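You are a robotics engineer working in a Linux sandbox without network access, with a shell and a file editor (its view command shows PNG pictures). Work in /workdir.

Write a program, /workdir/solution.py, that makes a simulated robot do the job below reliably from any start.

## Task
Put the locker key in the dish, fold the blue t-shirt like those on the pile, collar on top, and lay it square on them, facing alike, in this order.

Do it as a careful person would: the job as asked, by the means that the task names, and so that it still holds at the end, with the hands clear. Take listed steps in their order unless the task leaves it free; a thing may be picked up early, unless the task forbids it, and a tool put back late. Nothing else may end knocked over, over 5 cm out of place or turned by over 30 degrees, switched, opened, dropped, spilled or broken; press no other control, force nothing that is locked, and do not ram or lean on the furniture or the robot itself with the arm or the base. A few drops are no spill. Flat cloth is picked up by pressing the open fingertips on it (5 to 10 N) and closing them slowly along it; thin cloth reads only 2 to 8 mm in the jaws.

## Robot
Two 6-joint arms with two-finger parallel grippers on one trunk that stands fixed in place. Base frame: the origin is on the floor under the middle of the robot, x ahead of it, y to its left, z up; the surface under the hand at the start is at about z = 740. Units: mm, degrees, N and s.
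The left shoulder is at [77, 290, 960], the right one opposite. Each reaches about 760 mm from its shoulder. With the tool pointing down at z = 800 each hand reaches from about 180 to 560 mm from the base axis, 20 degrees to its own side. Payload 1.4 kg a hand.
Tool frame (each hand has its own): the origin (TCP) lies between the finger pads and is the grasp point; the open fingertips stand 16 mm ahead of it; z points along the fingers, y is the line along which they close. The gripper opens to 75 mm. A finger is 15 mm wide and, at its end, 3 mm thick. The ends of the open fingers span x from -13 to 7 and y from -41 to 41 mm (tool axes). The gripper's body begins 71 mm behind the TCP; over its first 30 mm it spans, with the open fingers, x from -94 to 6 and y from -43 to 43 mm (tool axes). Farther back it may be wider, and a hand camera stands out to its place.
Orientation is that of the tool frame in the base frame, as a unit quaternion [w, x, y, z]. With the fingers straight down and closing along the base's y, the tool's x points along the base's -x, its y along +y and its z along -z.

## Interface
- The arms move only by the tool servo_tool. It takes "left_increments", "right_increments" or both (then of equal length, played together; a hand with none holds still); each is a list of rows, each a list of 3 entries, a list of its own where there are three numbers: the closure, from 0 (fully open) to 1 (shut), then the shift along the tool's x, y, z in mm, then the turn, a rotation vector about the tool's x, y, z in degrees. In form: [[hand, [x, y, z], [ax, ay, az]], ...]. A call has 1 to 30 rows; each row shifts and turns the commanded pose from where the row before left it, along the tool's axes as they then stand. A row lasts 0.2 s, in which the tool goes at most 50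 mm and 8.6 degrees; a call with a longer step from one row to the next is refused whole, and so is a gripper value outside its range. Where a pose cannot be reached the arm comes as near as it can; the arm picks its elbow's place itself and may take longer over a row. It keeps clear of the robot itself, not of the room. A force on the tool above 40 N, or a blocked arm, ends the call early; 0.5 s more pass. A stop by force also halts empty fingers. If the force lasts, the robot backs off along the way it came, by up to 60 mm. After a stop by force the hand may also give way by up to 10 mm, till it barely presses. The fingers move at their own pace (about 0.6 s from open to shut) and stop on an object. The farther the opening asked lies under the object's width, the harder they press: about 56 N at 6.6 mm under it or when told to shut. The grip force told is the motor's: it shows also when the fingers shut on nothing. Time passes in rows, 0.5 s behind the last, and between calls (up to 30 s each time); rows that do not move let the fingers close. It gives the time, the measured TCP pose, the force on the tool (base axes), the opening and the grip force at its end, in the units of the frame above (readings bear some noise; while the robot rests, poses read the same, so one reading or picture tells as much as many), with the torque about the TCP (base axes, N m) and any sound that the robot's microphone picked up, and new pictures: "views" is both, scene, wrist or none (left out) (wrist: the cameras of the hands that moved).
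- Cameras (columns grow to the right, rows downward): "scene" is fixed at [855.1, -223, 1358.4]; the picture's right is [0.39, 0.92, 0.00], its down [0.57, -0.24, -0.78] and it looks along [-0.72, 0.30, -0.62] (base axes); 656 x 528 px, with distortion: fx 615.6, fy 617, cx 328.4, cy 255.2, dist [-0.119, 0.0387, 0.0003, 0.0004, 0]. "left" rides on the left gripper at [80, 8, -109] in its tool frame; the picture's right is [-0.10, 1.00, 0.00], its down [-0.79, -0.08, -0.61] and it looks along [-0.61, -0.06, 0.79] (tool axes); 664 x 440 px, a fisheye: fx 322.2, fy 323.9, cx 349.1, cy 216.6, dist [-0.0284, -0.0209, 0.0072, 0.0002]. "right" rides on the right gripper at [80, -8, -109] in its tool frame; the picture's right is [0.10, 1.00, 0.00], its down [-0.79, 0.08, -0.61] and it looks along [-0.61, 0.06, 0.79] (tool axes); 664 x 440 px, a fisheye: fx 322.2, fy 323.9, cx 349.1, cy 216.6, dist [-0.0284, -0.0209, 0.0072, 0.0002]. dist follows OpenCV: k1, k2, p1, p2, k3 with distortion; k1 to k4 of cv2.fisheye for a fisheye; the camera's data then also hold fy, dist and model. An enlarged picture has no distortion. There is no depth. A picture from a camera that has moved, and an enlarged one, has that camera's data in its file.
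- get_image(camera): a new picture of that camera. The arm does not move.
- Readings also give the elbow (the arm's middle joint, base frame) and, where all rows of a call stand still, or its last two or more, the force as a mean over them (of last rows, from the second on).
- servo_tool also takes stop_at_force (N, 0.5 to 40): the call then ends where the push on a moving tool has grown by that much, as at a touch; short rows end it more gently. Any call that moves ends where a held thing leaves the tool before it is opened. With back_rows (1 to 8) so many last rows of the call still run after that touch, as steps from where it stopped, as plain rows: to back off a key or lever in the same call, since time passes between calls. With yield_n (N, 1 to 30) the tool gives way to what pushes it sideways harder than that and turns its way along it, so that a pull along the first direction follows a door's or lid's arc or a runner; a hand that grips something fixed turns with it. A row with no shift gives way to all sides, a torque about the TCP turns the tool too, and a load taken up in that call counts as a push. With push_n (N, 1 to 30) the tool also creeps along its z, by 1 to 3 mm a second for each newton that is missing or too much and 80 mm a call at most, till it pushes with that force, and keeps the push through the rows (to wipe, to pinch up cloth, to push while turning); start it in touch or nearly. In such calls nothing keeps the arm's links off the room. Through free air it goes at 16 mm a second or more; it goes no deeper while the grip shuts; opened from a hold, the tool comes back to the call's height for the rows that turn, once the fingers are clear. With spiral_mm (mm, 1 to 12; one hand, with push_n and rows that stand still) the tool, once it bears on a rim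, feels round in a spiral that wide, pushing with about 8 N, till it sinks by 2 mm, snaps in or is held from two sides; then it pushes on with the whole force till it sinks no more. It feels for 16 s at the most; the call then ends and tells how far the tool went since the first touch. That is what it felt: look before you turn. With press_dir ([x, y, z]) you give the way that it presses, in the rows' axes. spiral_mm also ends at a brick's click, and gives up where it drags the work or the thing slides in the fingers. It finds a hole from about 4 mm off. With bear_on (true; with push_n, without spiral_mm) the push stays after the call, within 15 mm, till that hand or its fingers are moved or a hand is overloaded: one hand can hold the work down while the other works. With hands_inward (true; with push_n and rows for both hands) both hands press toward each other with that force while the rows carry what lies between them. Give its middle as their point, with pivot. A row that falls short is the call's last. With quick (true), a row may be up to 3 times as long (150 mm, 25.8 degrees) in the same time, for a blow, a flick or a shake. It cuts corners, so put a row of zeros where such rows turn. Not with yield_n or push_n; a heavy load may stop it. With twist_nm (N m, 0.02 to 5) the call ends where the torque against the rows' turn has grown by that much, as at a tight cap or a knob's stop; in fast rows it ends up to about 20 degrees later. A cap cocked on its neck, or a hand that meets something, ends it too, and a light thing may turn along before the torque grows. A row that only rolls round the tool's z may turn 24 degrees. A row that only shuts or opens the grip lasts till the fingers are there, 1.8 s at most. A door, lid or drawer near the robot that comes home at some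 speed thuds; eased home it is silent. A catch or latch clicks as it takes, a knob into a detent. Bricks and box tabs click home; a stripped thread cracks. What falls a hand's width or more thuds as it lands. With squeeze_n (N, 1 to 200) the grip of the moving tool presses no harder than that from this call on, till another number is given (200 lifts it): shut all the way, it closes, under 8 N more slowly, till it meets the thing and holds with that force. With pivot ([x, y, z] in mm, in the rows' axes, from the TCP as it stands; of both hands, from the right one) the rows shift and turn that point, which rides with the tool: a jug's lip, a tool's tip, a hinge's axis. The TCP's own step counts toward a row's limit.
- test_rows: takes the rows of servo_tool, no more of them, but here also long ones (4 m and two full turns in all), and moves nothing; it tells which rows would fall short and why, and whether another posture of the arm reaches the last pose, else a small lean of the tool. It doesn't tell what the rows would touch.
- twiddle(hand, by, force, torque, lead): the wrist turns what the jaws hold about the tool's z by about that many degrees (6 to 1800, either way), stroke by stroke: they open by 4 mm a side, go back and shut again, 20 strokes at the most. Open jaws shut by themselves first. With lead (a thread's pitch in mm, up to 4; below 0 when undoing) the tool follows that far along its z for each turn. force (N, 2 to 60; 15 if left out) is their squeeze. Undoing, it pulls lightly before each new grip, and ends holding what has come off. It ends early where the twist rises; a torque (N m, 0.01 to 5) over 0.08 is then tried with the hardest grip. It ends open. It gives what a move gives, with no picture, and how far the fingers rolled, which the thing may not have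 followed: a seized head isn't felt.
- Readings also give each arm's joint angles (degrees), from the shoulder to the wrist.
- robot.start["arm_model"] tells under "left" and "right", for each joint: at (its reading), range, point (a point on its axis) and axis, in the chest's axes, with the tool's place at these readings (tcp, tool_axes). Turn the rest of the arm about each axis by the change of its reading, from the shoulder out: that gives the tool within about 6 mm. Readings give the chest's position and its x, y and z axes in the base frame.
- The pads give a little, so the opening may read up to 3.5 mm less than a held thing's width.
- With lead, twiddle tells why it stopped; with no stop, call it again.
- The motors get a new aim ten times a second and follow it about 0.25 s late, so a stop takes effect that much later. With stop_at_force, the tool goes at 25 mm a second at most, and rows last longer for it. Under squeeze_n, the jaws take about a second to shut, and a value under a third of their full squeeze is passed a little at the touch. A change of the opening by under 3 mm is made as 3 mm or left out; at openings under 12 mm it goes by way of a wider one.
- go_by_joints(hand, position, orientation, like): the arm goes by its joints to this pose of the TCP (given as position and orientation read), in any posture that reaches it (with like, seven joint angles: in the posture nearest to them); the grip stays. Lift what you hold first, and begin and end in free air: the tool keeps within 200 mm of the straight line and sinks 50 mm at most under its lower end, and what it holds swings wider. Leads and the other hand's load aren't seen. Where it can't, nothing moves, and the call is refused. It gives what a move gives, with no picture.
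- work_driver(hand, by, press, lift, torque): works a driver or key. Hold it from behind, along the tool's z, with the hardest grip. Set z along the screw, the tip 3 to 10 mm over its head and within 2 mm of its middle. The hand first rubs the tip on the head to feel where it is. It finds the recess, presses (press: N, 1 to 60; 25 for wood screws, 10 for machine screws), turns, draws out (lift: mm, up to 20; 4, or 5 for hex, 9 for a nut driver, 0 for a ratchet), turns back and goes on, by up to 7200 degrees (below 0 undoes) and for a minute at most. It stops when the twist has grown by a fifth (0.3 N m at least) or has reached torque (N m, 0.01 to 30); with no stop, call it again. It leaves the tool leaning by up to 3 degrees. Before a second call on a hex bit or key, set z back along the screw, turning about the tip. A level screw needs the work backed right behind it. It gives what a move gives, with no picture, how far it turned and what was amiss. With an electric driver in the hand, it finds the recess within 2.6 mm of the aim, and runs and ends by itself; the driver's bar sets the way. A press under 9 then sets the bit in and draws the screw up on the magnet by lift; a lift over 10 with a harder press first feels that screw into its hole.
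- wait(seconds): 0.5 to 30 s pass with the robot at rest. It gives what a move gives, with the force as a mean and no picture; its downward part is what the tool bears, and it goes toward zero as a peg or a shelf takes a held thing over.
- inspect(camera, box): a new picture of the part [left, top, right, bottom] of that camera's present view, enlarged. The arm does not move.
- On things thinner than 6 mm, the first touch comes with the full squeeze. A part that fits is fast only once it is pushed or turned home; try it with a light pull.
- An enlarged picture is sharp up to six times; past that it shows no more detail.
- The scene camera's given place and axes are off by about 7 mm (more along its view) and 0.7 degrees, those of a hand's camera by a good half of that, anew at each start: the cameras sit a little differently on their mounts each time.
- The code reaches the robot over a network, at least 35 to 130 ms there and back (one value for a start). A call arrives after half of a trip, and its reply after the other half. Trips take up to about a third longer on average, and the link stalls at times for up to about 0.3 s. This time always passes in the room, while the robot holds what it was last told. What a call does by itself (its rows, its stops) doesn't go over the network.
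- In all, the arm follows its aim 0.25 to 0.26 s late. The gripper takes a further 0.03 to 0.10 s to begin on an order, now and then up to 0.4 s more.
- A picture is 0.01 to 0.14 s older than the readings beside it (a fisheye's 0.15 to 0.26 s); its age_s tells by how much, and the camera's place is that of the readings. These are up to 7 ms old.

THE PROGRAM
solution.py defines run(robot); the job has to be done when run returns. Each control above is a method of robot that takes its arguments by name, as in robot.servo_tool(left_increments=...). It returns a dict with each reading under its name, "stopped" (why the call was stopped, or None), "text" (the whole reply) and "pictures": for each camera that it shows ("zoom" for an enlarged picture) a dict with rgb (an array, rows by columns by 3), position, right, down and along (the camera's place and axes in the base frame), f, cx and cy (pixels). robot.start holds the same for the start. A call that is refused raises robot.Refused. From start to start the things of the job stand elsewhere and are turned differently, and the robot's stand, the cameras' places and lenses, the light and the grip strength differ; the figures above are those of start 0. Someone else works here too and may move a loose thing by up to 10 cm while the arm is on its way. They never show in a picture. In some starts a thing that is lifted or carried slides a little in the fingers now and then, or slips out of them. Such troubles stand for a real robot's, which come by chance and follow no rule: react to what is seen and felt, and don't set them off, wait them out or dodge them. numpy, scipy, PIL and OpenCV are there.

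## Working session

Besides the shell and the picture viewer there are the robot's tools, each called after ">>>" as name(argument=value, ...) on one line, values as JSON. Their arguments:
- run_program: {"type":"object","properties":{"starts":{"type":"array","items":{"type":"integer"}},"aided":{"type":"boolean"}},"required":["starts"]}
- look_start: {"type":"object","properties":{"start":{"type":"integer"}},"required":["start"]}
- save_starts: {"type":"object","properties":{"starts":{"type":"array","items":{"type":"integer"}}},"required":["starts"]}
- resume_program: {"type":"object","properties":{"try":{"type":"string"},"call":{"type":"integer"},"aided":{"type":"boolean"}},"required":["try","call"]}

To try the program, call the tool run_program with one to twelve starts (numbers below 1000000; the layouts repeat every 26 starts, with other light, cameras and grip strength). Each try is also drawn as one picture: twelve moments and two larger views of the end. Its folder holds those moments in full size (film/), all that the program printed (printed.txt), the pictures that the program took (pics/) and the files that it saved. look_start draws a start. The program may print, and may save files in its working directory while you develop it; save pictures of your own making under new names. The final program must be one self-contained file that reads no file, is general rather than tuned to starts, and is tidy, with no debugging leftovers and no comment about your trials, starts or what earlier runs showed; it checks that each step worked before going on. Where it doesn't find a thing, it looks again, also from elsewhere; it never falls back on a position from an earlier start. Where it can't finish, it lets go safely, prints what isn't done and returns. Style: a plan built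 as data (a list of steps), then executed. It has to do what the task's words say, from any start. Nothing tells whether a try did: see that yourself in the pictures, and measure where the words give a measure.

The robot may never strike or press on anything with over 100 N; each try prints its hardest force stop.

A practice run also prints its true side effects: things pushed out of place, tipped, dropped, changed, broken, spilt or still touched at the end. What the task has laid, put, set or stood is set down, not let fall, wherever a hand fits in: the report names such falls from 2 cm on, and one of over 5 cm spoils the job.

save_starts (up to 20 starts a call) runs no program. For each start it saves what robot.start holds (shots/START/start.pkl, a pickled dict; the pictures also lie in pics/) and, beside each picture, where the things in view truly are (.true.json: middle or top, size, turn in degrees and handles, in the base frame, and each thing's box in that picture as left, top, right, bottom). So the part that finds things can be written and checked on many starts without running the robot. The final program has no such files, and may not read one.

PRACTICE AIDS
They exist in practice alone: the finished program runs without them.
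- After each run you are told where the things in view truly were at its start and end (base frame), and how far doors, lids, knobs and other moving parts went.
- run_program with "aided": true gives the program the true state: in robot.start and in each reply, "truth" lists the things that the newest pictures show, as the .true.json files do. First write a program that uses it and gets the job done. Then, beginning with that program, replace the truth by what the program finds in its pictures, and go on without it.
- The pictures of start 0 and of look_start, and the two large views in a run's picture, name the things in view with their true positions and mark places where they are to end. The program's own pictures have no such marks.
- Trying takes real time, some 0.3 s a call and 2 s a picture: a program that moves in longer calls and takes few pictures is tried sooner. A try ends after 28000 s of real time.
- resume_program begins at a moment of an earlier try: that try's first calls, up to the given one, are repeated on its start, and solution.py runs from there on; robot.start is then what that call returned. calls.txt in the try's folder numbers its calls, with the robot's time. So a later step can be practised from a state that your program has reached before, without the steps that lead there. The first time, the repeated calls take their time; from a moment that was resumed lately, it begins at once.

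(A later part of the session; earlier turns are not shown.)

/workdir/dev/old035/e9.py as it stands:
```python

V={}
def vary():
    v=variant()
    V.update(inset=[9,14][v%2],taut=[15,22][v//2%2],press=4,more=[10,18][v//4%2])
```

```bash
cd /workdir && cat dev/job.py && cat dev/e9.py && cat dev/mk.sh
```

```text
# ---------------------------------------------------------------- the job
def outlook(tip, roll, lean):
    return Way(vec(*tip), roll, 0., vec(*lean, 0))


CORNERS = dict(left=outlook((308, 429, 1244), -55, (53, 1)), right=outlook((308, -429, 1244), 55, (53, -1)))
OVER_RIGHT = dict(left=outlook((230, 140, 1120), -3, (12, -25)), right=outlook((345, -221, 1319), -88, (61, -4)))
OVER_LEFT = dict(left=outlook((345, 221, 1319), 88, (61, 4)), right=outlook((230, -140, 1120), 3, (12, 25)))
LANE = 140.                                     # the y along which the shirt is spread
DISH_ASIDE = 485.                               # the y at which the dish is clear of the spread shirt
PILE_NEAR = Fit(vec(502, -350, TABLE), -62., 1.)    # where both hands reach over the pile
PILE_HEIGHT, SHIRT_HEIGHT = 39., 30.
PINCH_INSET = 10.                               # from the first fold to where the left hand pinches
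PULL = 4.                                       # with which the hands draw apart, so that the shirt hangs smooth
LAYING = [  # the hands over the pile: to the left, height, step, turn, forward
    (-85, 534, 45, -6, 14), (-85, 535, 45, -6, 14), (-85, 536, 45, -6, 14),     # the shirt comes to rest
    (-65, 504, 40, -6, 14), (55, 369, 35, -10, 14), (210, 287, 35, -10, 14),    # its left side is laid down
    (182, 267, 35, -9, 11), (-6, 182, 30, -4, 4), (-129, 14, 30, 0, 0)]        # its chest is drawn over that


def pair(stations, apart, roll=0., right_roll=0., pull=0.):
    """Way points for both hands at the ends of a level line: (x, y, height, turn, step) of its middle."""
    ways = {h: [] for h in HANDS}
    for x, y, z, turn, step in stations:
        for h in HANDS:
            tip = vec(x, y, TABLE + 5 + z) + SIDE[h] * apart / 2 * toward(turn + 90)
            ahead, wanted = bearing(h, tip), roll + turn + right_roll * (h == 'right')
            ways[h].append(Way(tip, np.clip(wanted, ahead - 108, ahead + 108),
                               force=SIDE[h] * pull * toward(turn + 90), step=step))
    return ways


class Job:
    def __init__(self, robot):
        self.arms = Arms(robot)
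        self.front = self.seen = self.dish = self.dish_home = self.pile = self.pile_home = None
        self.label = Fit(STRIPE_TO_MIDDLE * X, 0., 1.)      # the pile as seen from the stripe on its top
        self.laid = False

    # ------------------------------------------------------------ shared moves
    def look(self, **ways):
        self.arms.move(**ways, rest=2, settle=True, views='wrist')
        self.seen = [View(self.arms.now, h, self.arms.offsets[h]) for h in ways]
        self.arms.resync()
        return self.seen

    def look_round(self):
        return [view for poses in (OVER_LEFT, OVER_RIGHT, CORNERS) for view in self.look(**poses)]

    def holds(self, *hands):
        for h in hands:
            if not .3 < self.arms.gap(h) < 25:
                raise Trouble('the %s hand has no cloth' % h)

    def carry(self, **ways):
        self.arms.move(**ways, jolts=2)
        self.holds(*ways)

    def let_go(self, *hands):
        """Opens a little; the fingers then swing upright as they rise, so that no fold stays hung on them."""
        ways = {}
        for h in hands:
            w = self.arms.way[h]._replace(grip=.65)
            across = toward(w.roll + 90)
            swung = w._replace(lean=w.lean - 1.4 * (w.lean @ across) * across, grip=.55)
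            ways[h] = [raised(w, 1.5), w, raised(w, 1.5), raised(w, 22, step=12), raised(swung, 40),
                       raised(swung, 50, roll=w.roll + 14), raised(swung, 60, roll=w.roll - 14),
                       Way(w.tip + 130 * Z, w.roll)]
        self.arms.move(**ways)

    def pinch(self, force=6., **grasps):
        """Pinches the cloth up from just above it; a hand that gets none tries harder, and clear of the edge."""
        missed = dict(grasps)
        for more in (0, 1.5, 3):
            self.arms.pinch(**missed, force=force + more)
            dbg('gaps', [self.arms.gap(h) for h in grasps])  # DEV
            missed = {h: w for h, w in missed.items() if self.arms.gap(h) < 1}
            if not missed:
                break
            again = {h: w._replace(tip=w.tip + 12 * X * (w.tip[0] < self.front + 45)) for h, w in missed.items()}
            self.arms.move(**{h: [raised(w, 4, grip=1.), raised(w, 6), raised(w, 6), raised(again[h], 35)]
                              for h, w in missed.items()})
            missed = again
        self.holds(*grasps)

    def take(self, choices, force=6.):
        """Pinches the cloth up with the first of these grasps that the arms can take."""
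        for grasps in choices:
            if self.arms.clear(**{h: [raised(w, 170), w, w._replace(force=-7 * Z)] for h, w in grasps.items()}):
                dbg('choice', [(round(w.roll), round(norm(w.lean))) for w in grasps.values()])  # DEV
                self.arms.move(**{h: [raised(w, 170), raised(w, 70)] for h, w in grasps.items()})
                return self.pinch(force, **grasps)
        raise Trouble('the arms cannot take the cloth there')

    def stand_clear(self):
        """Sets down what the hands hold and takes them out of the way."""
        arms = self.arms
        busy = [h for h in HANDS if arms.way[h].grip > .9 and arms.gap(h) > .3]
        lowered = {}
        for h in busy:
            w = arms.way[h]
            spot = vec(max(w.tip[0], self.front + 40), w.tip[1], 0)
            height = min(w.tip[2] - TABLE, 20 if arms.gap(h) > 25 else 60)
            lowered[h] = [Way(level(spot, w.tip[2] - TABLE)), Way(level(spot, height), step=30)]
        if busy:
            arms.move(**lowered)
            self.let_go(*busy)
        low = {h: raised(w, 130, step=30) for h, w in arms.way.items() if w.tip[2] < TABLE + 130}
        if low:
            arms.move(**low)
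        for h in sorted(HANDS, key=lambda h: -SIDE[h] * arms.way[h].tip[1]):
            arms.move(**{h: CORNERS[h]})

    def survey(self):
        views = [View(self.arms.now, h) for h in HANDS if h in self.arms.now.get('pictures', ())] + self.look_round()
        self.arms.offsets = calibrate(views)
        self.front = table_edge(views[-6:])
        dbg('survey', self.front, self.arms.offsets)  # DEV

    # ------------------------------------------------------------ the key and the dish
    def see_dish(self, near):
        """The dish from close by, and that picture; where it is gone, it is sought from afar."""
        grip = float(self.arms.way['left'].grip > .9)
        for _ in range(3):
            view, = self.look(left=upright('left', level(near, 140), 0., grip))
            dish = Map([view], View.dark, 23.).fit(DISH, near, 130, span(0, 45, 3))
            dbg('dish', near, dish)  # DEV
            if dish.score > .45 and norm(dish.at - level(near)) < 50:
                return dish, view
            near = dish.at if dish.score > .45 else find_dish(self.look(left=CORNERS['left']._replace(grip=grip))).at
        raise Trouble('the dish is not in sight')

    def pick_key(self, hand, knob):
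        """Lifts the key by its knob; tells how its blade stands to the hand."""
        arms, roll = self.arms, bearing(hand, knob)
        for _ in range(3):
            view, = self.look(**{hand: raised(upright(hand, knob, roll, 0.), 75)})
            seen = knob_pixel(view)
            if seen is None:
                raise Trouble('the key is not under the hand')
            was, knob = knob, view.ground(seen, knob[2] + 2)[0] - 2 * Z
            if norm(knob - was) < 25:
                break
        blade = blade_heading(view, knob)
        dbg('key', knob, blade)  # DEV
        off = wrap(blade - roll, 180)
        roll += off - np.clip(off, -40, 40)
        grasp = upright(hand, knob + (hand == 'right') * 3 * Z - 2 * Z, roll, .2)
        arms.move(**{hand: [raised(grasp, 50), raised(grasp, 12, step=20)]})
        arms.creep(hand, grasp)
        arms.squeeze(hand, 1.)
        if not 26 < arms.gap(hand) < 38:
            arms.squeeze(hand, .2)
            raise Trouble('the key is not in the fingers')
        arms.move(**{hand: raised(grasp, 75, grip=1.)})
        return blade - roll

    def set_key(self, hand, goal, blade):
        """Sets the key down with its middle at the goal."""
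        arms, roll = self.arms, bearing(hand, goal)
        down = upright(hand, goal + 10 * Z - 12 * toward(roll + blade), roll, 1.)
        arms.move(**{hand: [raised(down, 75), raised(down, 12, step=20)]})
        if arms.gap(hand) < 15:
            raise Trouble('the key has left the fingers')
        arms.creep(hand, down)
        arms.squeeze(hand, .38)
        arms.move(**{hand: [raised(down, 50, grip=.38, step=25), raised(down, 160, grip=.38)]})

    def key_into_dish(self):
        views = self.look(**CORNERS)
        dish, knob = find_dish(views), find_key(views)
        if knob is None:
            knob = find_key(self.look_round())
        if knob is None:
            raise Trouble('the key is not in sight')
        ahead = bearing('left', knob)
        if not can_reach('left', knob, ahead, 28 * toward(ahead)):
            spot = free_spot(views, self.front)
            self.set_key('right', spot, self.pick_key('right', knob))
            seen = find_key(self.look(right=CORNERS['right']))
            knob = level(spot, 12) if seen is None else seen
        if norm(level(knob) - dish.at) > 40:
            blade = self.pick_key('left', knob)
            self.arms.move(left=upright('left', level(dish.at, 95), 0., 1.))
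            dish, _ = self.see_dish(dish.at)
            self.set_key('left', level(dish.at, 4), blade)
        self.dish = self.dish_with_key(dish.at)

    def dish_with_key(self, near):
        dish, view = self.see_dish(near)
        knob = find_key([view])
        if knob is None or abs((knob - dish.at) @ rot(Z, dish.angle))[:2].max() > 42:
            raise Trouble('the key is not in the dish')
        return dish

    def slide_dish(self, goal, near_enough):
        """Draws the dish along by its rim until it is seen at the goal."""
        arms, radii = self.arms, itertools.cycle((52, 64, 40))
        radius = next(radii)
        for _ in range(6):
            dish = self.dish
            if norm(dish.at - goal) < near_enough:
                return
            roll = wrap(dish.angle, 90)
            rim = upright('left', level(dish.at, 9) + radius * toward(roll + 90), roll, .42)
            end = upright('left', rim.tip + goal - dish.at + 6 * unit(goal - dish.at), roll, 1.)
            arms.move(left=[raised(rim, 60), rim._replace(step=20)], rest=1)
            dbg('rim', arms.tip('left') - rim.tip)  # DEV
            if arms.tip('left')[2] < rim.tip[2] + 13:
                arms.squeeze('left', 1.)
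            if 1 < arms.gap('left') < 15:
                arms.move(left=end._replace(step=30), rest=1)
            else:
                radius = next(radii)
            arms.squeeze('left', .65)
            arms.move(left=raised(arms.way['left'], 50, step=25))
            self.dish = self.dish_with_key(arms.way['left'].tip - 52 * toward(roll + 90))
        if norm(self.dish.at - goal) > 2 * near_enough:
            raise Trouble('the dish does not come where it should')

    def dish_aside(self):
        if self.dish_home is None:
            self.dish_home = self.dish.at
        self.slide_dish(level((self.dish.at[0], max(self.dish.at[1], DISH_ASIDE))), 20)
        self.arms.move(left=CORNERS['left'])

    def dish_back(self):
        if self.dish_home is not None:
            self.dish = self.dish_with_key(self.dish.at)
            self.slide_dish(self.dish_home, 16)
            self.arms.move(left=CORNERS['left'])

    # ------------------------------------------------------------ the pile
    def see_stripe(self, near):
        """The stripe on top of a pile that stands about there."""
        pose, height = OVER_RIGHT['right'], PILE_HEIGHT + SHIRT_HEIGHT * self.laid
        best = Fit(placed(near, -STRIPE_TO_MIDDLE, 0), near.angle, 0.)
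        for y in (np.clip(near.at[1] + 270, -221, -90), None, -300, -60):
            way = pose._replace(tip=vec(pose.tip[0], y, pose.tip[2])) if y else \
                sighting('right', best.at + height * Z, bearing('right', best.at), 400.)
            stripe = find_stripe(self.look(right=way), best.at, best.angle, height, 60.)
            dbg('pile', near[:2], stripe)  # DEV
            if stripe and stripe.score > best.score:
                best = stripe
            if best.score > 140 or (y is None and best.score > 115):
                break
        if best.score < 100:
            raise Trouble('the pile is not in sight')
        return best

    def see_pile(self, near):
        stripe = self.see_stripe(near)
        self.pile = Fit(placed(stripe, *self.label.at[:2]), stripe.angle + self.label.angle, 1.)

    def drag_pile(self, push):
        """Slides the pile by pressing on its top."""
        points, headings, piles = push_path(self.pile, push, 20)
        points, headings = points + [points[-1] + 14 * toward(headings[-1])], np.r_[headings, headings[-1]]
        ways = [Way(p + (PILE_HEIGHT + 2) * Z, bearing('right', p), 1.) for p in points]
        forces = [5.3 * toward(a) - 6 * Z for a in headings]
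        self.arms.move(right=[raised(ways[0], 130), raised(ways[0], 45), raised(ways[0], 22, step=15)])
        self.arms.shove('right', [raised(ways[0], k) for k in (14, 7, 0, 0, 0, 0, 0)] + ways + ways[-1:] * 4,
                        [-f * Z for f in (0, 0, 0, 1.5, 3, 4.5, 6)] + forces + forces[-1:] + [-f * Z for f in (4.8, 2.4, 0)])
        self.arms.move(right=raised(ways[-1], 130))
        return push, piles[-1]

    def push_pile(self, pushes):
        """Slides the pile by its side, with the fingertips just over the table, by the first push that has room."""
        arms = self.arms
        for push in pushes:
            ways, room = side_push(self.pile, push)
            if room > -4 and arms.clear(right=[raised(ways[0], 160), ways[0], ways[-1]]):
                break
        else:
            raise Trouble('the hand cannot get at the pile')
        dbg('push', np.round([push.point.real, push.point.imag, np.degrees(np.angle(push.way)), push.amount]), room, ways[0].roll, ways[0].lean)  # DEV
        _, headings, piles = push_path(self.pile, push, 22)
        arms.move(right=[raised(ways[0], 160), raised(ways[0], 60), raised(ways[0], 16, step=20)])
        try:
            arms.creep('right', *ways)
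        except Trouble as e:
            dbg('STOP', e)  # DEV
        dbg('pushed')  # DEV
        end = arms.way['right']
        end = end._replace(tip=end.tip - .7 * STAND_OFF * toward(headings[-1]) + 14 * Z, step=20)
        arms.move(right=[end, raised(end, 170, step=47)])
        return push, piles[-1]

    def slide_pile(self, goal, leftmost, tolerance):
        """Slides the pile, a push at a time, until it is seen at the goal within so many mm and degrees."""
        in_vain = []

        def off(pile, other):
            return max(norm(pile.at - other.at) / tolerance[0], abs(pile.angle - other.angle) / tolerance[1])
        for count in range(10):
            if off(self.pile, goal) < 1 + .05 * count:
                return
            was = self.pile
            pushes = next_pushes(was, goal, min(self.front + 90, goal.at[0]), leftmost, not self.laid, in_vain)
            if not pushes:
                break
            if not self.laid: dbg('drag', np.round([pushes[0].point.real, np.degrees(np.angle(pushes[0].way)), pushes[0].amount]))  # DEV
            push, expected = self.push_pile(pushes) if self.laid else self.drag_pile(pushes[0])
            self.see_pile(expected)
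            dbg('at', self.pile[:2], goal[:2])  # DEV
            if push.amount > 30 and off(self.pile, was) < .25 * off(expected, was):
                in_vain.append(push.point)
        if off(self.pile, goal) > 1.9:
            raise Trouble('the pile does not come where it should')

    def fetch_pile(self):
        self.see_pile(self.pile or Fit(vec(540, -480, TABLE), 0., 1.))
        self.pile_home = self.pile_home or self.pile
        self.slide_pile(PILE_NEAR, -120, (18, 6))

    def pile_back(self):
        if self.pile_home:
            self.see_pile(self.pile)
            self.slide_pile(self.pile_home._replace(at=placed(self.pile_home, 8, -2)), 0, (15, 10))
            self.arms.move(right=CORNERS['right'])

    # ------------------------------------------------------------ the shirt
    def find_corner(self, outline, near, radius, angle, looks):
        """A corner of the hem, from the first of these looks that shows it well."""
        fits = []
        for poses in looks:
            fits.append(Map(self.look(**poses)).fit(outline, near, radius, span(angle, 21, 3)))
            dbg('corner', fits[-1])  # DEV
            if fits[-1].score > .7:
                break
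        best = max(fits, key=lambda fit: fit.score)
        if best.score < .52:
            raise Trouble('a corner of the hem is not in sight')
        return best

    def take_hem(self):
        """The right hand takes the near corner of the hem."""
        arms, along_edge = self.arms, outlook((max(self.front + 85, 260), -100, 1100), 40, (11, 26))
        corner = self.find_corner(NEAR_HEM_CORNER, vec(self.front + 50, 230, 0), 150, -87,
                                  [dict(right=along_edge), dict(right=OVER_LEFT['right']), dict(left=CORNERS['left'])])
        arms.move(right=Way(vec(max(self.front + 90, 330), -50, 950), 45, .4))
        self.take(dict(right=upright('right', placed(corner, 20, inset), bearing('right', corner.at) + turn, .4))
                  for inset, turn in ((26, -23), (30, -3), (34, 12), (48, 0), (62, 0), (80, 0)))

    def spread(self):
        """Draws the hem out until the left hand can take its other corner, lifts the shirt and lays it flat."""
        arms, near = self.arms, self.arms.way['right']
        end = level((max(near.tip[0], 285), near.tip[1] - 376), 60)
        self.carry(right=[raised(near, 40), Way(end + vec(-10, 170, 0), near.roll), Way(end, 90)])
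        expected = level(end) + 445 * toward(69)
        corner = self.find_corner(FAR_HEM_CORNER, expected, 90, -35, [dict(left=way) for way in (
            CORNERS['left'], sighting('left', expected, -20, 400.), OVER_LEFT['left'])])
        far = upright('left', placed(corner, 22, -22), corner.angle, .4)
        arms.move(left=raised(far, 70))
        self.pinch(left=far)
        for path in ([(430, 250, 47), (330, 560, 47), (330, 705, 40), (330, 706, 40)],
                     [(560, 690, 47), (620, 650, 47), (665, 595, 45), (680, 560, 40), (270, 200, 35), (268, 25, 35)]):
            self.carry(**pair([(x, LANE, z, 0, step) for x, z, step in path], 460, 0, 120))
        self.let_go(*HANDS)

    def fold_in_half(self):
        """Lifts the shirt by both sides at its waist, so that it hangs double, and lays it down chest up."""
        views = self.look(**CORNERS)
        stripe, top = find_stripe(views, vec(600, LANE, 0), 0., shortest=100.), Map(views)
        if not stripe or norm(stripe.at - vec(605, LANE, TABLE)) > 90 or abs(stripe.angle) > 25:
            raise Trouble('the shirt does not lie flat, chest up')
        stripe = stripe._replace(angle=.8 * stripe.angle + .3)
        line = placed(stripe, -133, 0)
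        reach = {h: top.extent(line, stripe.angle + 90 * SIDE[h], 275) for h in HANDS}
        dbg('flat', stripe, reach)  # DEV
        self.take([{h: upright(h, line + (reach[h] - 20) * toward(stripe.angle + 90 * SIDE[h]), stripe.angle + 90, .4)
                    for h in HANDS}])
        x, y, _ = line
        self.half = Fit(vec(max(331, self.front + 40), LANE, TABLE), -5., 1.)
        apart = max(sum(reach.values()) - 30, 445)
        self.carry(**pair([(x, y, 60, stripe.angle, 30), (x + 30, LANE, 410, 0, 40)], apart, 90))
        ways = pair([(*placed(self.half, d, 0)[:2], z, self.half.angle, step) for d, z, step in
                     ((min(370, 715 - self.half.at[0]), 385, 47), (100, 100, 47), (0, 14, 25))], apart, 90)
        for h in HANDS:
            ways[h][-1] = ways[h][-1]._replace(lean=30 * toward(self.half.angle))
        self.carry(**ways)
        self.let_go(*HANDS)

    def sight_pile(self):
        """The pile as each hand sees it from near where it will lay the shirt."""
        self.see_pile(self.pile)
        pile = self.pile
        stripe, seen = placed(pile, -STRIPE_TO_MIDDLE, 0), {}
        dbg('mark', Fit(stripe, pile.angle, 1))  # DEV
        for h in ('right', 'left'):
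            views = self.look(**{h: sighting(h, placed(pile, -STRIPE_TO_MIDDLE, -40) + PILE_HEIGHT * Z, pile.angle, 300.)})
            seen[h] = find_stripe(views, stripe, pile.angle, PILE_HEIGHT) or pile._replace(at=stripe)
            dbg('sight', seen[h])  # DEV
            if h == 'right':
                self.arms.move(right=CORNERS['right'])
        angle = np.mean([pile.angle] + [s.angle for s in seen.values()])
        return {h: Fit(s.at + STRIPE_TO_MIDDLE * toward(angle), angle, 1.) for h, s in seen.items()}

    def sight_half(self):
        """The doubled shirt: its stripe as the left hand sees it, its neck as the right does, and how far it reaches."""
        far = self.look(**CORNERS)
        stripe = find_stripe(far, placed(self.half, 125, 0), self.half.angle, 8.)
        if not stripe:
            raise Trouble('the shirt does not lie doubled, chest up')
        crease = Map(far, height=6.).fit([(0, 160), (0, -160)], placed(stripe, -125, 0), 40, span(self.half.angle, 12, 1))
        axis = Fit(stripe.at, (stripe.angle + crease.angle) / 2, 1.)
        back = Map(far, height=6.).extent(placed(axis, 0, -REAR_INSET), axis.angle + 180, 180)
        dbg('half', stripe, crease.angle, crease.score, back)  # DEV
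        if crease.score < .5 or not 90 < back < 175:
            raise Trouble('the shirt does not lie doubled')
        left, right = self.look(left=sighting('left', placed(axis, -62, 10), axis.angle, 370.),
                                right=sighting('right', placed(axis, 175, -90), axis.angle))
        chest = find_stripe([left], axis.at, axis.angle, 8.) or axis
        shoulders = Map([right], height=5.)
        neck = shoulders.fit(NECKLINE, placed(axis, STRIPE_TO_NECK, 0), 44, span(axis.angle, 14, 2), 6)
        dbg('close', chest, neck)  # DEV
        if neck.score < .55:
            neck = axis._replace(at=placed(axis, STRIPE_TO_NECK, 0))
        angle = (axis.angle + 2 * heading(neck.at - chest.at)) / 3
        chest, neck = chest._replace(angle=angle), neck._replace(angle=angle)
        back = (back + Map([left], height=8.).extent(placed(chest, 0, -REAR_INSET), angle + 180, 180)) / 2
        front = STRIPE_TO_NECK - 70 + shoulders.extent(placed(neck, -70, -FORE_INSET), angle, 100)
        dbg('reach', back, front, angle)  # DEV
        return chest, neck, back, front, heading(neck.at - chest.at) - crease.angle

    def fold_onto_pile(self):
        """Lifts the doubled shirt along the line of its right fold and lays it to and fro, so that both sides go under."""
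        piles = self.sight_pile()
        chest, neck, back, front, skew = self.sight_half()
        ahead = min(165, front - 22, STRIPE_TO_HEM - 2 * back - 28)
        inward = np.clip(3.2 * (skew + .5), -14, 16)    # the side folds are to run square to the first one
        dbg('inward', inward)  # DEV
        rear = placed(chest, PINCH_INSET - back, inward - REAR_INSET)
        fore = placed(neck, ahead - STRIPE_TO_NECK, -FORE_INSET)
        roll = chest.angle
        self.take((dict(left=Way(rear, roll - a, .25, lean * toward(roll - a)),
                        right=upright('right', fore, roll + b, .25))
                   for a, b in ((0, 0), (12, 0), (15, 12), (24, 20), (32, 28), (42, 36))
                   for lean in (14, 25, 36)), 8.)
        grasps = dict(self.arms.way)
        apart = norm(fore - grasps['left'].tip) + 8
        along = (ahead - STRIPE_TO_NECK + PINCH_INSET) / 2 - 8
        x, y, _ = (rear + fore) / 2
        ways = pair([(x, y, 100, roll + 90, 30), (x - 30, y - 10, 400, roll + 70, 40),
                     (x - 60, y - 60, 550, roll + 55, 40)], apart, -90, pull=PULL)
        for h, grasp in grasps.items():
            ways[h][0] = raised(grasp, 100, grip=1., force=ways[h][0].force, step=30)
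            ways[h][1] = ways[h][1]._replace(lean=grasp.lean)
        self.carry(**ways)
        ways = {h: pair([(*placed(pile, along + shift, across)[:2], z + PILE_HEIGHT, pile.angle + 90 + turn, step)
                         for across, z, step, turn, shift in LAYING], apart, -90, pull=PULL)[h]
                for h, pile in piles.items()}
        for h, pile in piles.items():
            ways[h][-2] = ways[h][-2]._replace(force=ways[h][-2].force * V['ease'])
            ways[h][-1] = ways[h][-1]._replace(force=0 * Z, lean=30 * toward(pile.angle + 90))
        self.carry(**{h: w[:3] for h, w in ways.items()})
        self.laid = True
        self.carry(**{h: w[3:] for h, w in ways.items()})
        self.let_go(*HANDS)
        self.slack, self.under = 8 + .4 * (165 - ahead), piles['right']

    def smooth_collar(self):
        """The collar has sagged in the air; the open fingertips draw it forward, which smooths the chest."""
        arms, pile = self.arms, self.under
        arms.move(left=CORNERS['left'])
        self.look(right=sighting('right', placed(pile, 30, 0) + 60 * Z, pile.angle, 380.)); dbg('laid0', self.slack)  # DEV
        first = upright('right', placed(pile, LENGTH / 2 - 60, 0) + (PILE_HEIGHT + 12) * Z, pile.angle, 0.)
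        length = min(self.slack, 30.) + 10
        ways = [first._replace(tip=first.tip + d * toward(pile.angle)) for d in np.linspace(0, length, 5)]
        press, pull = -4 * Z, 2 * toward(pile.angle)
        arms.move(right=[raised(first, 80), raised(first, 28, step=20)])
        arms.shove('right', [raised(first, k) for k in (18, 9, 0, 0, 0)] + ways + ways[-1:] * 4,
                   [k * press for k in (0, 0, 0, .5, 1)] + [press + pull] * 7 + [press / 2, 0 * Z])
        dbg('drawn', (arms.tip('right') - first.tip) @ rot(Z, pile.angle), length)  # DEV
        arms.move(right=[raised(ways[-1], 25, step=12), raised(ways[-1], 110)])

    def check_pile(self):
        """Looks whether the shirt lies square on the pile, and notes where its stripe is on it."""
        zoom(self)  # DEV
        stripe = self.see_stripe(self.pile)
        beyond = borders(self.seen, self.pile, PILE_HEIGHT) - vec(LENGTH, WIDTH, LENGTH, WIDTH) / 2
        dbg('laid', beyond)  # DEV
        label = Fit((self.pile.at - stripe.at) @ rot(Z, stripe.angle), self.pile.angle - stripe.angle, 1.)
        dbg('label', label)  # DEV
        if norm(label.at - STRIPE_TO_MIDDLE * X) > 45 or abs(label.angle) > 14:
            raise Trouble('the shirt does not lie square on the pile')
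        self.label = label
        if beyond.max() > 45:
            raise Trouble('a part of the shirt sticks out')


Step = namedtuple('Step', 'name act tries tidies', defaults=(False,))
PLAN = [
    Step('look over the table', Job.survey, 2),
    Step('put the key in the dish', Job.key_into_dish, 4),
    Step('make room by moving the dish aside', Job.dish_aside, 2),
    Step('take the shirt by its hem', Job.take_hem, 3),
    Step('spread the shirt', Job.spread, 1),
    Step('bring the pile within reach of both hands', Job.fetch_pile, 2),
    Step('fold the shirt in half', Job.fold_in_half, 2),
    Step('fold its sides under and lay it on the pile', Job.fold_onto_pile, 2),
    Step('smooth its collar', Job.smooth_collar, 1),
    Step('make sure that it lies square', Job.check_pile, 2),
    Step('put the pile back', Job.pile_back, 2, tidies=True),
    Step('put the dish back', Job.dish_back, 2, tidies=True),
]


def attempt(job, step):
    """Whether the step came out right in one of its tries; after each failure the hands let go and stand clear."""
    for _ in range(step.tries):
        try:
            dbg('==', step.act.__name__)  # DEV
            step.act(job)
            return True
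        except (Trouble, job.arms.robot.Refused) as trouble:
            print('Could not %s: %s.' % (step.name, trouble))
            dbg('TROUBLE', trouble)  # DEV
        for _ in range(2):
            with contextlib.suppress(Trouble, job.arms.robot.Refused):
                job.stand_clear()
                break
    return False


def run(robot):
    job, undone = Job(robot), []
    vary()  # DEV
    for step in PLAN:
        if (undone and not step.tidies) or not attempt(job, step):
            undone.append(step.name)
        save(job.arms)  # DEV
    with contextlib.suppress(Exception): job.look(**CORNERS); job.see_pile(job.pile); dbg('end'); save(job.arms)  # DEV
    print('Not done: %s.' % '; '.join(undone) if undone else 'Done.')

V={}
def vary():
    global PULL
    n=int(os.getcwd().split('start')[-1].split('_')[0])
    PULL=[4.5,5.5][n%2]; V.update(ease=.6)
def zoom(job):
    job.arms.move(right=CORNERS['right'])
    c=job.arms.robot.start['pictures']['scene']; d=np.c_[c['right'],c['down'],c['along']].T@(job.pile.at+50*Z-c['position'])
    u,v=c['cx']+c['f']*d[0]/d[2],c['cy']+c['f']*d[1]/d[2]
    try: cv2.imwrite('zoom.png',job.arms.robot.inspect(camera='scene',box=[max(0,int(u-160)),int(v-130),int(u+160),min(527,int(v+130))])['pictures']['zoom']['rgb'][...,::-1])
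    except Exception as e: dbg('zoomfail',e)
#!/bin/bash
cd /workdir; cat dev/base.py dev/see.py dev/cal.py dev/shape.py dev/push.py dev/dbg.py "$@" > solution.py; python3 -m py_compile solution.py; date
```

```bash
cd /workdir && cat dev/base.py
```

```text
import contextlib
import functools
import itertools
import re
from collections import namedtuple

import cv2
import numpy as np
from scipy.spatial.transform import Rotation as Rot

HANDS = ('left', 'right')
SIDE = {'left': 1, 'right': -1}
TABLE = 740.
X, Y, Z = np.eye(3)
DOWN = np.diag([-1., 1, -1])


# ---------------------------------------------------------------- geometry
def vec(*a):
    return np.array(a, float)


def norm(v):
    return np.linalg.norm(v)


def unit(v):
    return np.asarray(v, float) / (norm(v) + 1e-12)


def toward(deg):
    return vec(np.cos(np.radians(deg)), np.sin(np.radians(deg)), 0)


def heading(v):
    return np.degrees(np.arctan2(v[1], v[0]))


def wrap(deg, period=360.):
    return (deg + period / 2) % period - period / 2


def level(p, height=0.):
    """The point that lies so high over the table below p."""
    return vec(p[0], p[1], TABLE + height)


def rot(axis, deg):
    return Rot.from_rotvec(unit(axis) * np.radians(deg)).as_matrix()


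def turn_between(R0, R1):
    return np.degrees(Rot.from_matrix(R0.T @ R1).as_rotvec())


def slerp(R0, R1, t):
    return R0 @ Rot.from_rotvec(np.radians(turn_between(R0, R1)) * t).as_matrix()


# ---------------------------------------------------------------- the arms' kinematics
LOW, HIGH = vec(-148, -88, 2, -85, 5, -116), vec(173, 118, 175, 85, 175, 116)
STIFFNESS = vec(78, 78, 78, 35, 13, 13)      # N m per radian
FRICTION = vec(.3, .45, .45, .8, .35, .3)    # degrees that a joint trails its command, at least
LEAD = vec(2, 2, 2, 3, 3, 3)                 # degrees by which a command may run ahead to make up for a lag
TIP = 12.                                    # cloth is held this far ahead of the TCP


def inverse(hand, p, R):
    """Joint angles for (arrays of) tool poses, and how far they are from the arm's limits."""
    def dot(a, b):
        return (a * b).sum(-1)
    s, x, z = SIDE[hand], R[..., 0], R[..., 2]
    w = p - 166.3 * z - 44 * x - vec(60, 300 * s, 960)
    az = np.arctan2(w[..., 1], w[..., 0])
    e = np.stack([np.cos(az), np.sin(az), 0 * az], -1)
    n = np.cross(Z, e)
    u = z - dot(z, n)[..., None] * n
    u = u / (np.linalg.norm(u, axis=-1, keepdims=True) + 1e-9)
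    w = w - 74 * u
    r, up, upper, fore = dot(w, e) - 20, w[..., 2], 264., 252.24
    d = np.clip(np.hypot(r, up), 30, upper + fore - 1e-6)
    a = np.arctan2(up, r) + np.arccos((upper ** 2 + d * d - fore ** 2) / (2 * upper * d))
    b = np.degrees(a - np.arccos(np.clip((d * d - upper ** 2 - fore ** 2) / (2 * upper * fore), -1, 1))) - 13.76
    x0 = np.cross(n, u)
    q = np.stack([-s * np.degrees(az), 90 - np.degrees(a), np.degrees(a) - b,
                  wrap(b - np.degrees(np.arctan2(u[..., 2], dot(u, e)))),
                  90 + s * np.degrees(np.arcsin(np.clip(dot(z, n), -1, 1))),
                  -s * np.degrees(np.arctan2(dot(x, np.cross(z, x0)), dot(x, x0)))], -1)
    return q, np.minimum(np.minimum(q - LOW, HIGH - q).min(-1), (upper + fore - np.hypot(r, up)) / 2)


def forward(hand, q):
    """The tool's place and axes, and a point and the axis of each joint."""
    s = SIDE[hand]
    points = [(60, 920), (80, 960), (80, 1224), (325, 1284), (325, 1210), (325, 1174)]
    R, t, axes = np.eye(3), np.zeros(3), []
    for (x, z), axis, deg in zip(points, (-s * Z, Y, Y, Y, s * X, s * Z), q - vec(0, 0, 90, 90, 90, 0)):
        p, step = vec(x, 300 * s, z), rot(axis, deg)
        axes.append((R @ p + t, R @ axis))
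        R, t = R @ step, t + R @ (p - step @ p)
    return R @ vec(281, 300 * s, 1043.7) + t, R @ DOWN, axes


def jacobian(hand, q, at):
    return np.array([np.r_[np.cross(axis, at - p) / 1000, axis] for p, axis in forward(hand, q)[2]]).T


def bearing(hand, p):
    """The heading of a point as seen from the arm's base."""
    return heading(p - vec(60, 300 * SIDE[hand], 0))


def tool_pose(tip, roll, lean):
    """The hand is turned by roll about the vertical; then its fingers lean the way of, and by, lean."""
    R = Rot.from_rotvec(np.radians(np.cross(lean, Z))).as_matrix() @ rot(Z, roll) @ DOWN
    return tip - TIP * R[..., 2], R


def reaching(hand, tip, roll, lean, way=None, spare=5.):
    """The lean nearest to the wanted one, along the given heading, at which the arm gets there."""
    more = np.arange(-40, 136, 2.)
    leans = lean + more[:, None] * toward(bearing(hand, tip) if way is None else way)
    room = inverse(hand, *tool_pose(tip, roll, leans))[1]
    good = room >= min(spare, room.max() - .3)
    return leans[good][np.argmin(abs(more[good]))]


def can_reach(hand, tip, roll, lean, spare=1.):
    return inverse(hand, *tool_pose(tip, roll, lean))[1] >= spare


def pressing(hand, p, R, force):
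    """The command that makes the soft arm, held at this pose, exert that force with its fingertips."""
    q = inverse(hand, p, R)[0]
    return forward(hand, q + np.degrees(force @ jacobian(hand, q, p + 16 * R[:, 2])[:3] / STIFFNESS))[:2]


# ---------------------------------------------------------------- moving
Way = namedtuple('Way', 'tip roll grip lean force step', defaults=(None, None, np.zeros(3), np.zeros(3), 47.))


class Trouble(Exception):
    """A step did not come out as it should."""


def joints(reply, hand):
    return np.delete(np.array(reply[hand + '_joint angles'], float), 2)


def increments(start, goals):
    """The rows that lead from a pose through a list of (place, axes, closure)."""
    return [[float(np.clip(grip, 0, 1)), (R0.T @ (p - p0)).tolist(), turn_between(R0, R).tolist()]
            for (p0, R0, *_), (p, R, grip) in zip([start] + goals, goals)]


class Arms:
    """Moves the fingertips through way points; keeps the commanded poses and the last readings."""

    def __init__(self, robot):
        self.robot, self.now = robot, robot.start
        self.offsets = {h: np.zeros(6) for h in HANDS}
        self.command = {h: self.pose(h) for h in HANDS}
        self.way = {h: Way(p + TIP * R[:, 2], 0., 0.) for h, (p, R) in self.command.items()}
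        self.trailing = {h: joints(self.now, h) for h in HANDS}     # where friction alone would leave the joints
        self.adrift = set()
        self.log = [robot.start]  # DEV

    def pose(self, hand):
        return np.array(self.now[hand + '_position']), \
            Rot.from_quat(np.roll(self.now[hand + '_orientation'], -1)).as_matrix()

    def tip(self, hand):
        p, R = forward(hand, joints(self.now, hand) + self.offsets[hand])[:2]
        return p + TIP * R[:, 2]

    def gap(self, hand):
        return self.now[hand + '_finger_gap']

    def aim(self, hand, p, R):
        """The command that brings the hand truly to this pose."""
        return forward(hand, inverse(hand, p, R)[0] - self.offsets[hand])[:2]

    def route(self, ways):
        """The poses, one a row, by which the hands go through their way points in step, and the last way points."""
        paths, here = {h: [] for h in ways}, {h: self.way[h] for h in ways}
        for i in range(max(map(len, ways.values()))):
            goal, n = {}, 1
            for h in ways:
                w, a = ways[h][min(i, len(ways[h]) - 1)], here[h]
                roll = a.roll if w.roll is None else w.roll
                goal[h] = b = Way(w.tip, roll, a.grip if w.grip is None else w.grip,
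                                  reaching(h, w.tip, roll, w.lean), w.force)
                swing = norm(turn_between(tool_pose(a.tip, a.roll, a.lean)[1], tool_pose(b.tip, b.roll, b.lean)[1]))
                n = max(n, int(np.ceil(max(norm(b.tip - a.tip) / w.step, swing / 7.8))))
            for h in ways:
                for t in np.arange(1, n + 1) / n:
                    tip, roll, grip, lean, force = (a + (b - a) * t for a, b in zip(here[h][:5], goal[h][:5]))
                    if not can_reach(h, tip, roll, lean, 3):
                        lean = reaching(h, tip, roll, lean, spare=3.5)
                    paths[h].append((*pressing(h, *tool_pose(tip, roll, lean), force), grip))
            here = goal
        return paths, here

    def clear(self, **ways):
        """Whether the arms can go through these way points without meeting their limits or the robot."""
        if not all(can_reach(h, w.tip, w.roll, reaching(h, w.tip, w.roll, w.lean)) for h in ways for w in ways[h]):
            return False
        call = {}
        for h, path in self.route(ways)[0].items():
            some = path[::-1 - len(path) // 14][::-1]
            call[h + '_increments'] = increments(self.command[h], [(*self.aim(h, p, R), 0.) for p, R, _ in some])
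        text = self.robot.test_rows(**call)['text']
        if 'fall short' in text: dbg('test', text[:150])  # DEV
        return 'would fall short' not in text

    def cut_up(self, goals):
        """Adds goals wherever the step from one to the next is too long for a row."""
        rows, last = [], self.command
        for goal in goals:
            n = 1 + int(max(max(norm(p - last[h][0]) / 49.5, norm(turn_between(last[h][1], R)) / 8.5)
                            for h, (p, R, _) in goal.items()))
            rows += [{h: (last[h][0] + (p - last[h][0]) * k / n, slerp(last[h][1], R, k / n), grip)
                      for h, (p, R, grip) in goal.items()} for k in range(1, n + 1)]
            last = goal
        return rows

    def play(self, paths, views='none', jolts=0):
        """Plays lists of (place, axes, closure), one entry a row, and goes on after so many stops by force."""
        goals = [{h: (*self.aim(h, p, R), grip) for h, (p, R, grip) in zip(paths, row)} for row in zip(*paths.values())]
        shortfalls = 0
        while goals:
            goals = self.cut_up(goals)
            call = {h + '_increments': increments(self.command[h], [g[h] for g in goals[:30]]) for h in paths}
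            if min(inverse(h, *g[h][:2])[1] for h in paths for g in goals) < 0: dbg('UNREACH', [g[0] for g in goals[-1].values()])  # DEV
            self.now = self.robot.servo_tool(**call, views=views if len(goals) <= 30 else 'none')
            early = re.search(r'(?:out of reach.*?|stopped in )row (\d+)', self.now['text'])
            count, stopped = int(early[1]) if early else 30, self.now['stopped']
            done, goals = goals[:count], goals[count:]
            for h in paths:
                self.command[h] = done[-1][h][:2]
                for goal in done:
                    q = inverse(h, *goal[h][:2])[0]
                    self.trailing[h] = np.clip(self.trailing[h], q - FRICTION, q + FRICTION)
            note(self)  # DEV
            if early or stopped:
                self.adrift.update(paths)
                shortfalls += 1
            if stopped or shortfalls > 3:
                for h in paths:
                    self.take_up(h)
                if 'force' not in str(stopped) or shortfalls > jolts:
                    raise Trouble('the arm stopped: %s' % (stopped or 'out of reach'))
                goals = done[-1:] + goals

    def take_up(self, hand):
        """Goes on from where the hand is read to be."""
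        self.command[hand], self.trailing[hand] = self.pose(hand), joints(self.now, hand)
        p, R = forward(hand, inverse(hand, *self.command[hand])[0] + self.offsets[hand])[:2]
        lean = np.degrees(np.arccos(np.clip(-R[2, 2], -1, 1))) * unit(R[:, 2] * vec(1, 1, 0))
        ahead = bearing(hand, p)
        roll = ahead + wrap(heading((tool_pose(p, 0, lean)[1].T @ R)[:, 0] * vec(1, -1, 0)) - ahead)
        self.way[hand] = Way(p + TIP * R[:, 2], roll, 1. if self.gap(hand) < 9 else 1 - self.gap(hand) / 75, lean)

    def resync(self):
        """After a stop the commanded pose is known only roughly; a move by the joints makes it exact again."""
        for h in sorted(self.adrift):
            p, R = self.command[h]
            dbg('resync', h, self.pose(h)[0] - p)  # DEV
            try:
                self.now = self.robot.go_by_joints(hand=h, position=p.tolist(), like=self.now[h + '_joint angles'],
                                                   orientation=np.roll(Rot.from_matrix(R).as_quat(), 1).tolist())
            except self.robot.Refused as e:
                dbg('refused', e)  # DEV
                continue
            note(self)  # DEV
            self.adrift.discard(h)

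    def move(self, left=None, right=None, rest=0, settle=False, **options):
        """Both hands go through their way points in step; then they stand for some rows."""
        paths, last = self.route({h: w if isinstance(w, list) else [w] for h, w in zip(HANDS, (left, right)) if w})
        if settle:      # the joints come home from one side, so that their play is always taken up alike
            for h, path in paths.items():
                before = forward(h, inverse(h, *path[-1][:2])[0] - vec(.6, 0, 0, 3, 3, 5))[:2]
                path += [(*before, path[-1][2])] * 2 + path[-1:]
        self.play({h: p + p[-1:] * rest for h, p in paths.items()}, **options)
        self.way.update(last)

    def squeeze(self, hand, grip):
        """Opens or shuts the fingers where the hand stands."""
        self.now = self.robot.servo_tool(**{hand + '_increments': [[grip, [0, 0, 0], [0, 0, 0]]] * 2})
        self.way[hand] = self.way[hand]._replace(grip=grip)
        note(self)  # DEV
        if self.now['stopped']:
            self.adrift.add(hand)
            self.take_up(hand)

    def creep(self, hand, *ways):
        """Goes to close way points, one a call, and makes up for what the joints are seen to lag."""
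        for w in ways:
            w = w._replace(lean=reaching(hand, w.tip, w.roll, w.lean))
            goal, read = inverse(hand, *tool_pose(w.tip, w.roll, w.lean))[0], joints(self.now, hand)
            lead = self.trailing[hand] - read + FRICTION * np.clip((goal - self.offsets[hand] - read) / .2, -1, 1)
            (p0, R0), (p, R) = self.command[hand], forward(hand, goal + np.clip(lead, -LEAD, LEAD))[:2]
            p0, R0 = forward(hand, inverse(hand, p0, R0)[0] + self.offsets[hand])[:2]
            self.play({hand: [(p0 + (p - p0) * t, slerp(R0, R, t), w.grip) for t in (.5, 1, 1)]})
            self.way[hand] = w
            dbg('creep', self.tip(hand) - w.tip, lead)  # DEV

    def shove(self, hand, ways, forces):
        """Takes one hand through close way points, exerting the given force at each."""
        poses = [tool_pose(w.tip, w.roll, reaching(hand, w.tip, w.roll, w.lean)) for w in ways]
        self.play({hand: [(*pressing(hand, *pose, f), ways[0].grip) for pose, f in zip(poses, forces)]})
        self.way[hand] = ways[-1]._replace(lean=reaching(hand, *ways[-1][:2], ways[-1].lean))

    def pinch(self, left=None, right=None, force=6., **options):
        """Presses the open fingertips on the cloth at these way points and shuts them slowly."""
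        ways, paths = {h: w for h, w in (('left', left), ('right', right)) if w}, {}
        for h, w in ways.items():
            a = self.way[h]
            (p0, R0), grip = tool_pose(a.tip, a.roll, a.lean), a.grip
            p, R = tool_pose(w.tip + 4 * Z, w.roll, w.lean)
            q, S = pressing(h, p, R, -force * Z)
            paths[h] = [(p0 + (p + 12 * Z - p0) * t, slerp(R0, R, t), grip) for t in (1 / 3, 2 / 3, 1)] \
                + [(p + (q - p) * t, slerp(R, S, t), grip) for t in (0, .5, 1)] \
                + [(q + 1.2 * Z * (k % 2 == 0), S, min(1, grip + (1 - grip) * k / 5)) for k in range(7)]
        self.play(paths, **options)
        self.way.update({h: w._replace(grip=1.) for h, w in ways.items()})


def upright(hand, spot, roll, grip=None):
    """A way point at which both fingertips stand level, with as little lean as the reach allows."""
    side = roll if abs(wrap(bearing(hand, spot) - roll)) < 90 else roll + 180
    return Way(spot, roll, grip, reaching(hand, spot, roll, np.zeros(3), side))


def sighting(hand, target, roll, distance=330.):
    """A way point from which the camera sees the target clear of the fingers."""
    lean = np.zeros(3)
    for _ in range(8):
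        tip = target - tool_pose(target, roll, lean)[1] @ (vec(80, 0, -109 - TIP) + distance * vec(-.21, 0, .98))
        lean = (lean + reaching(hand, tip, roll, np.zeros(3), spare=7.)) / 2
    return Way(tip, roll, 0., lean)


def raised(way, height, **changes):
    return way._replace(tip=way.tip + height * Z, **changes)
```

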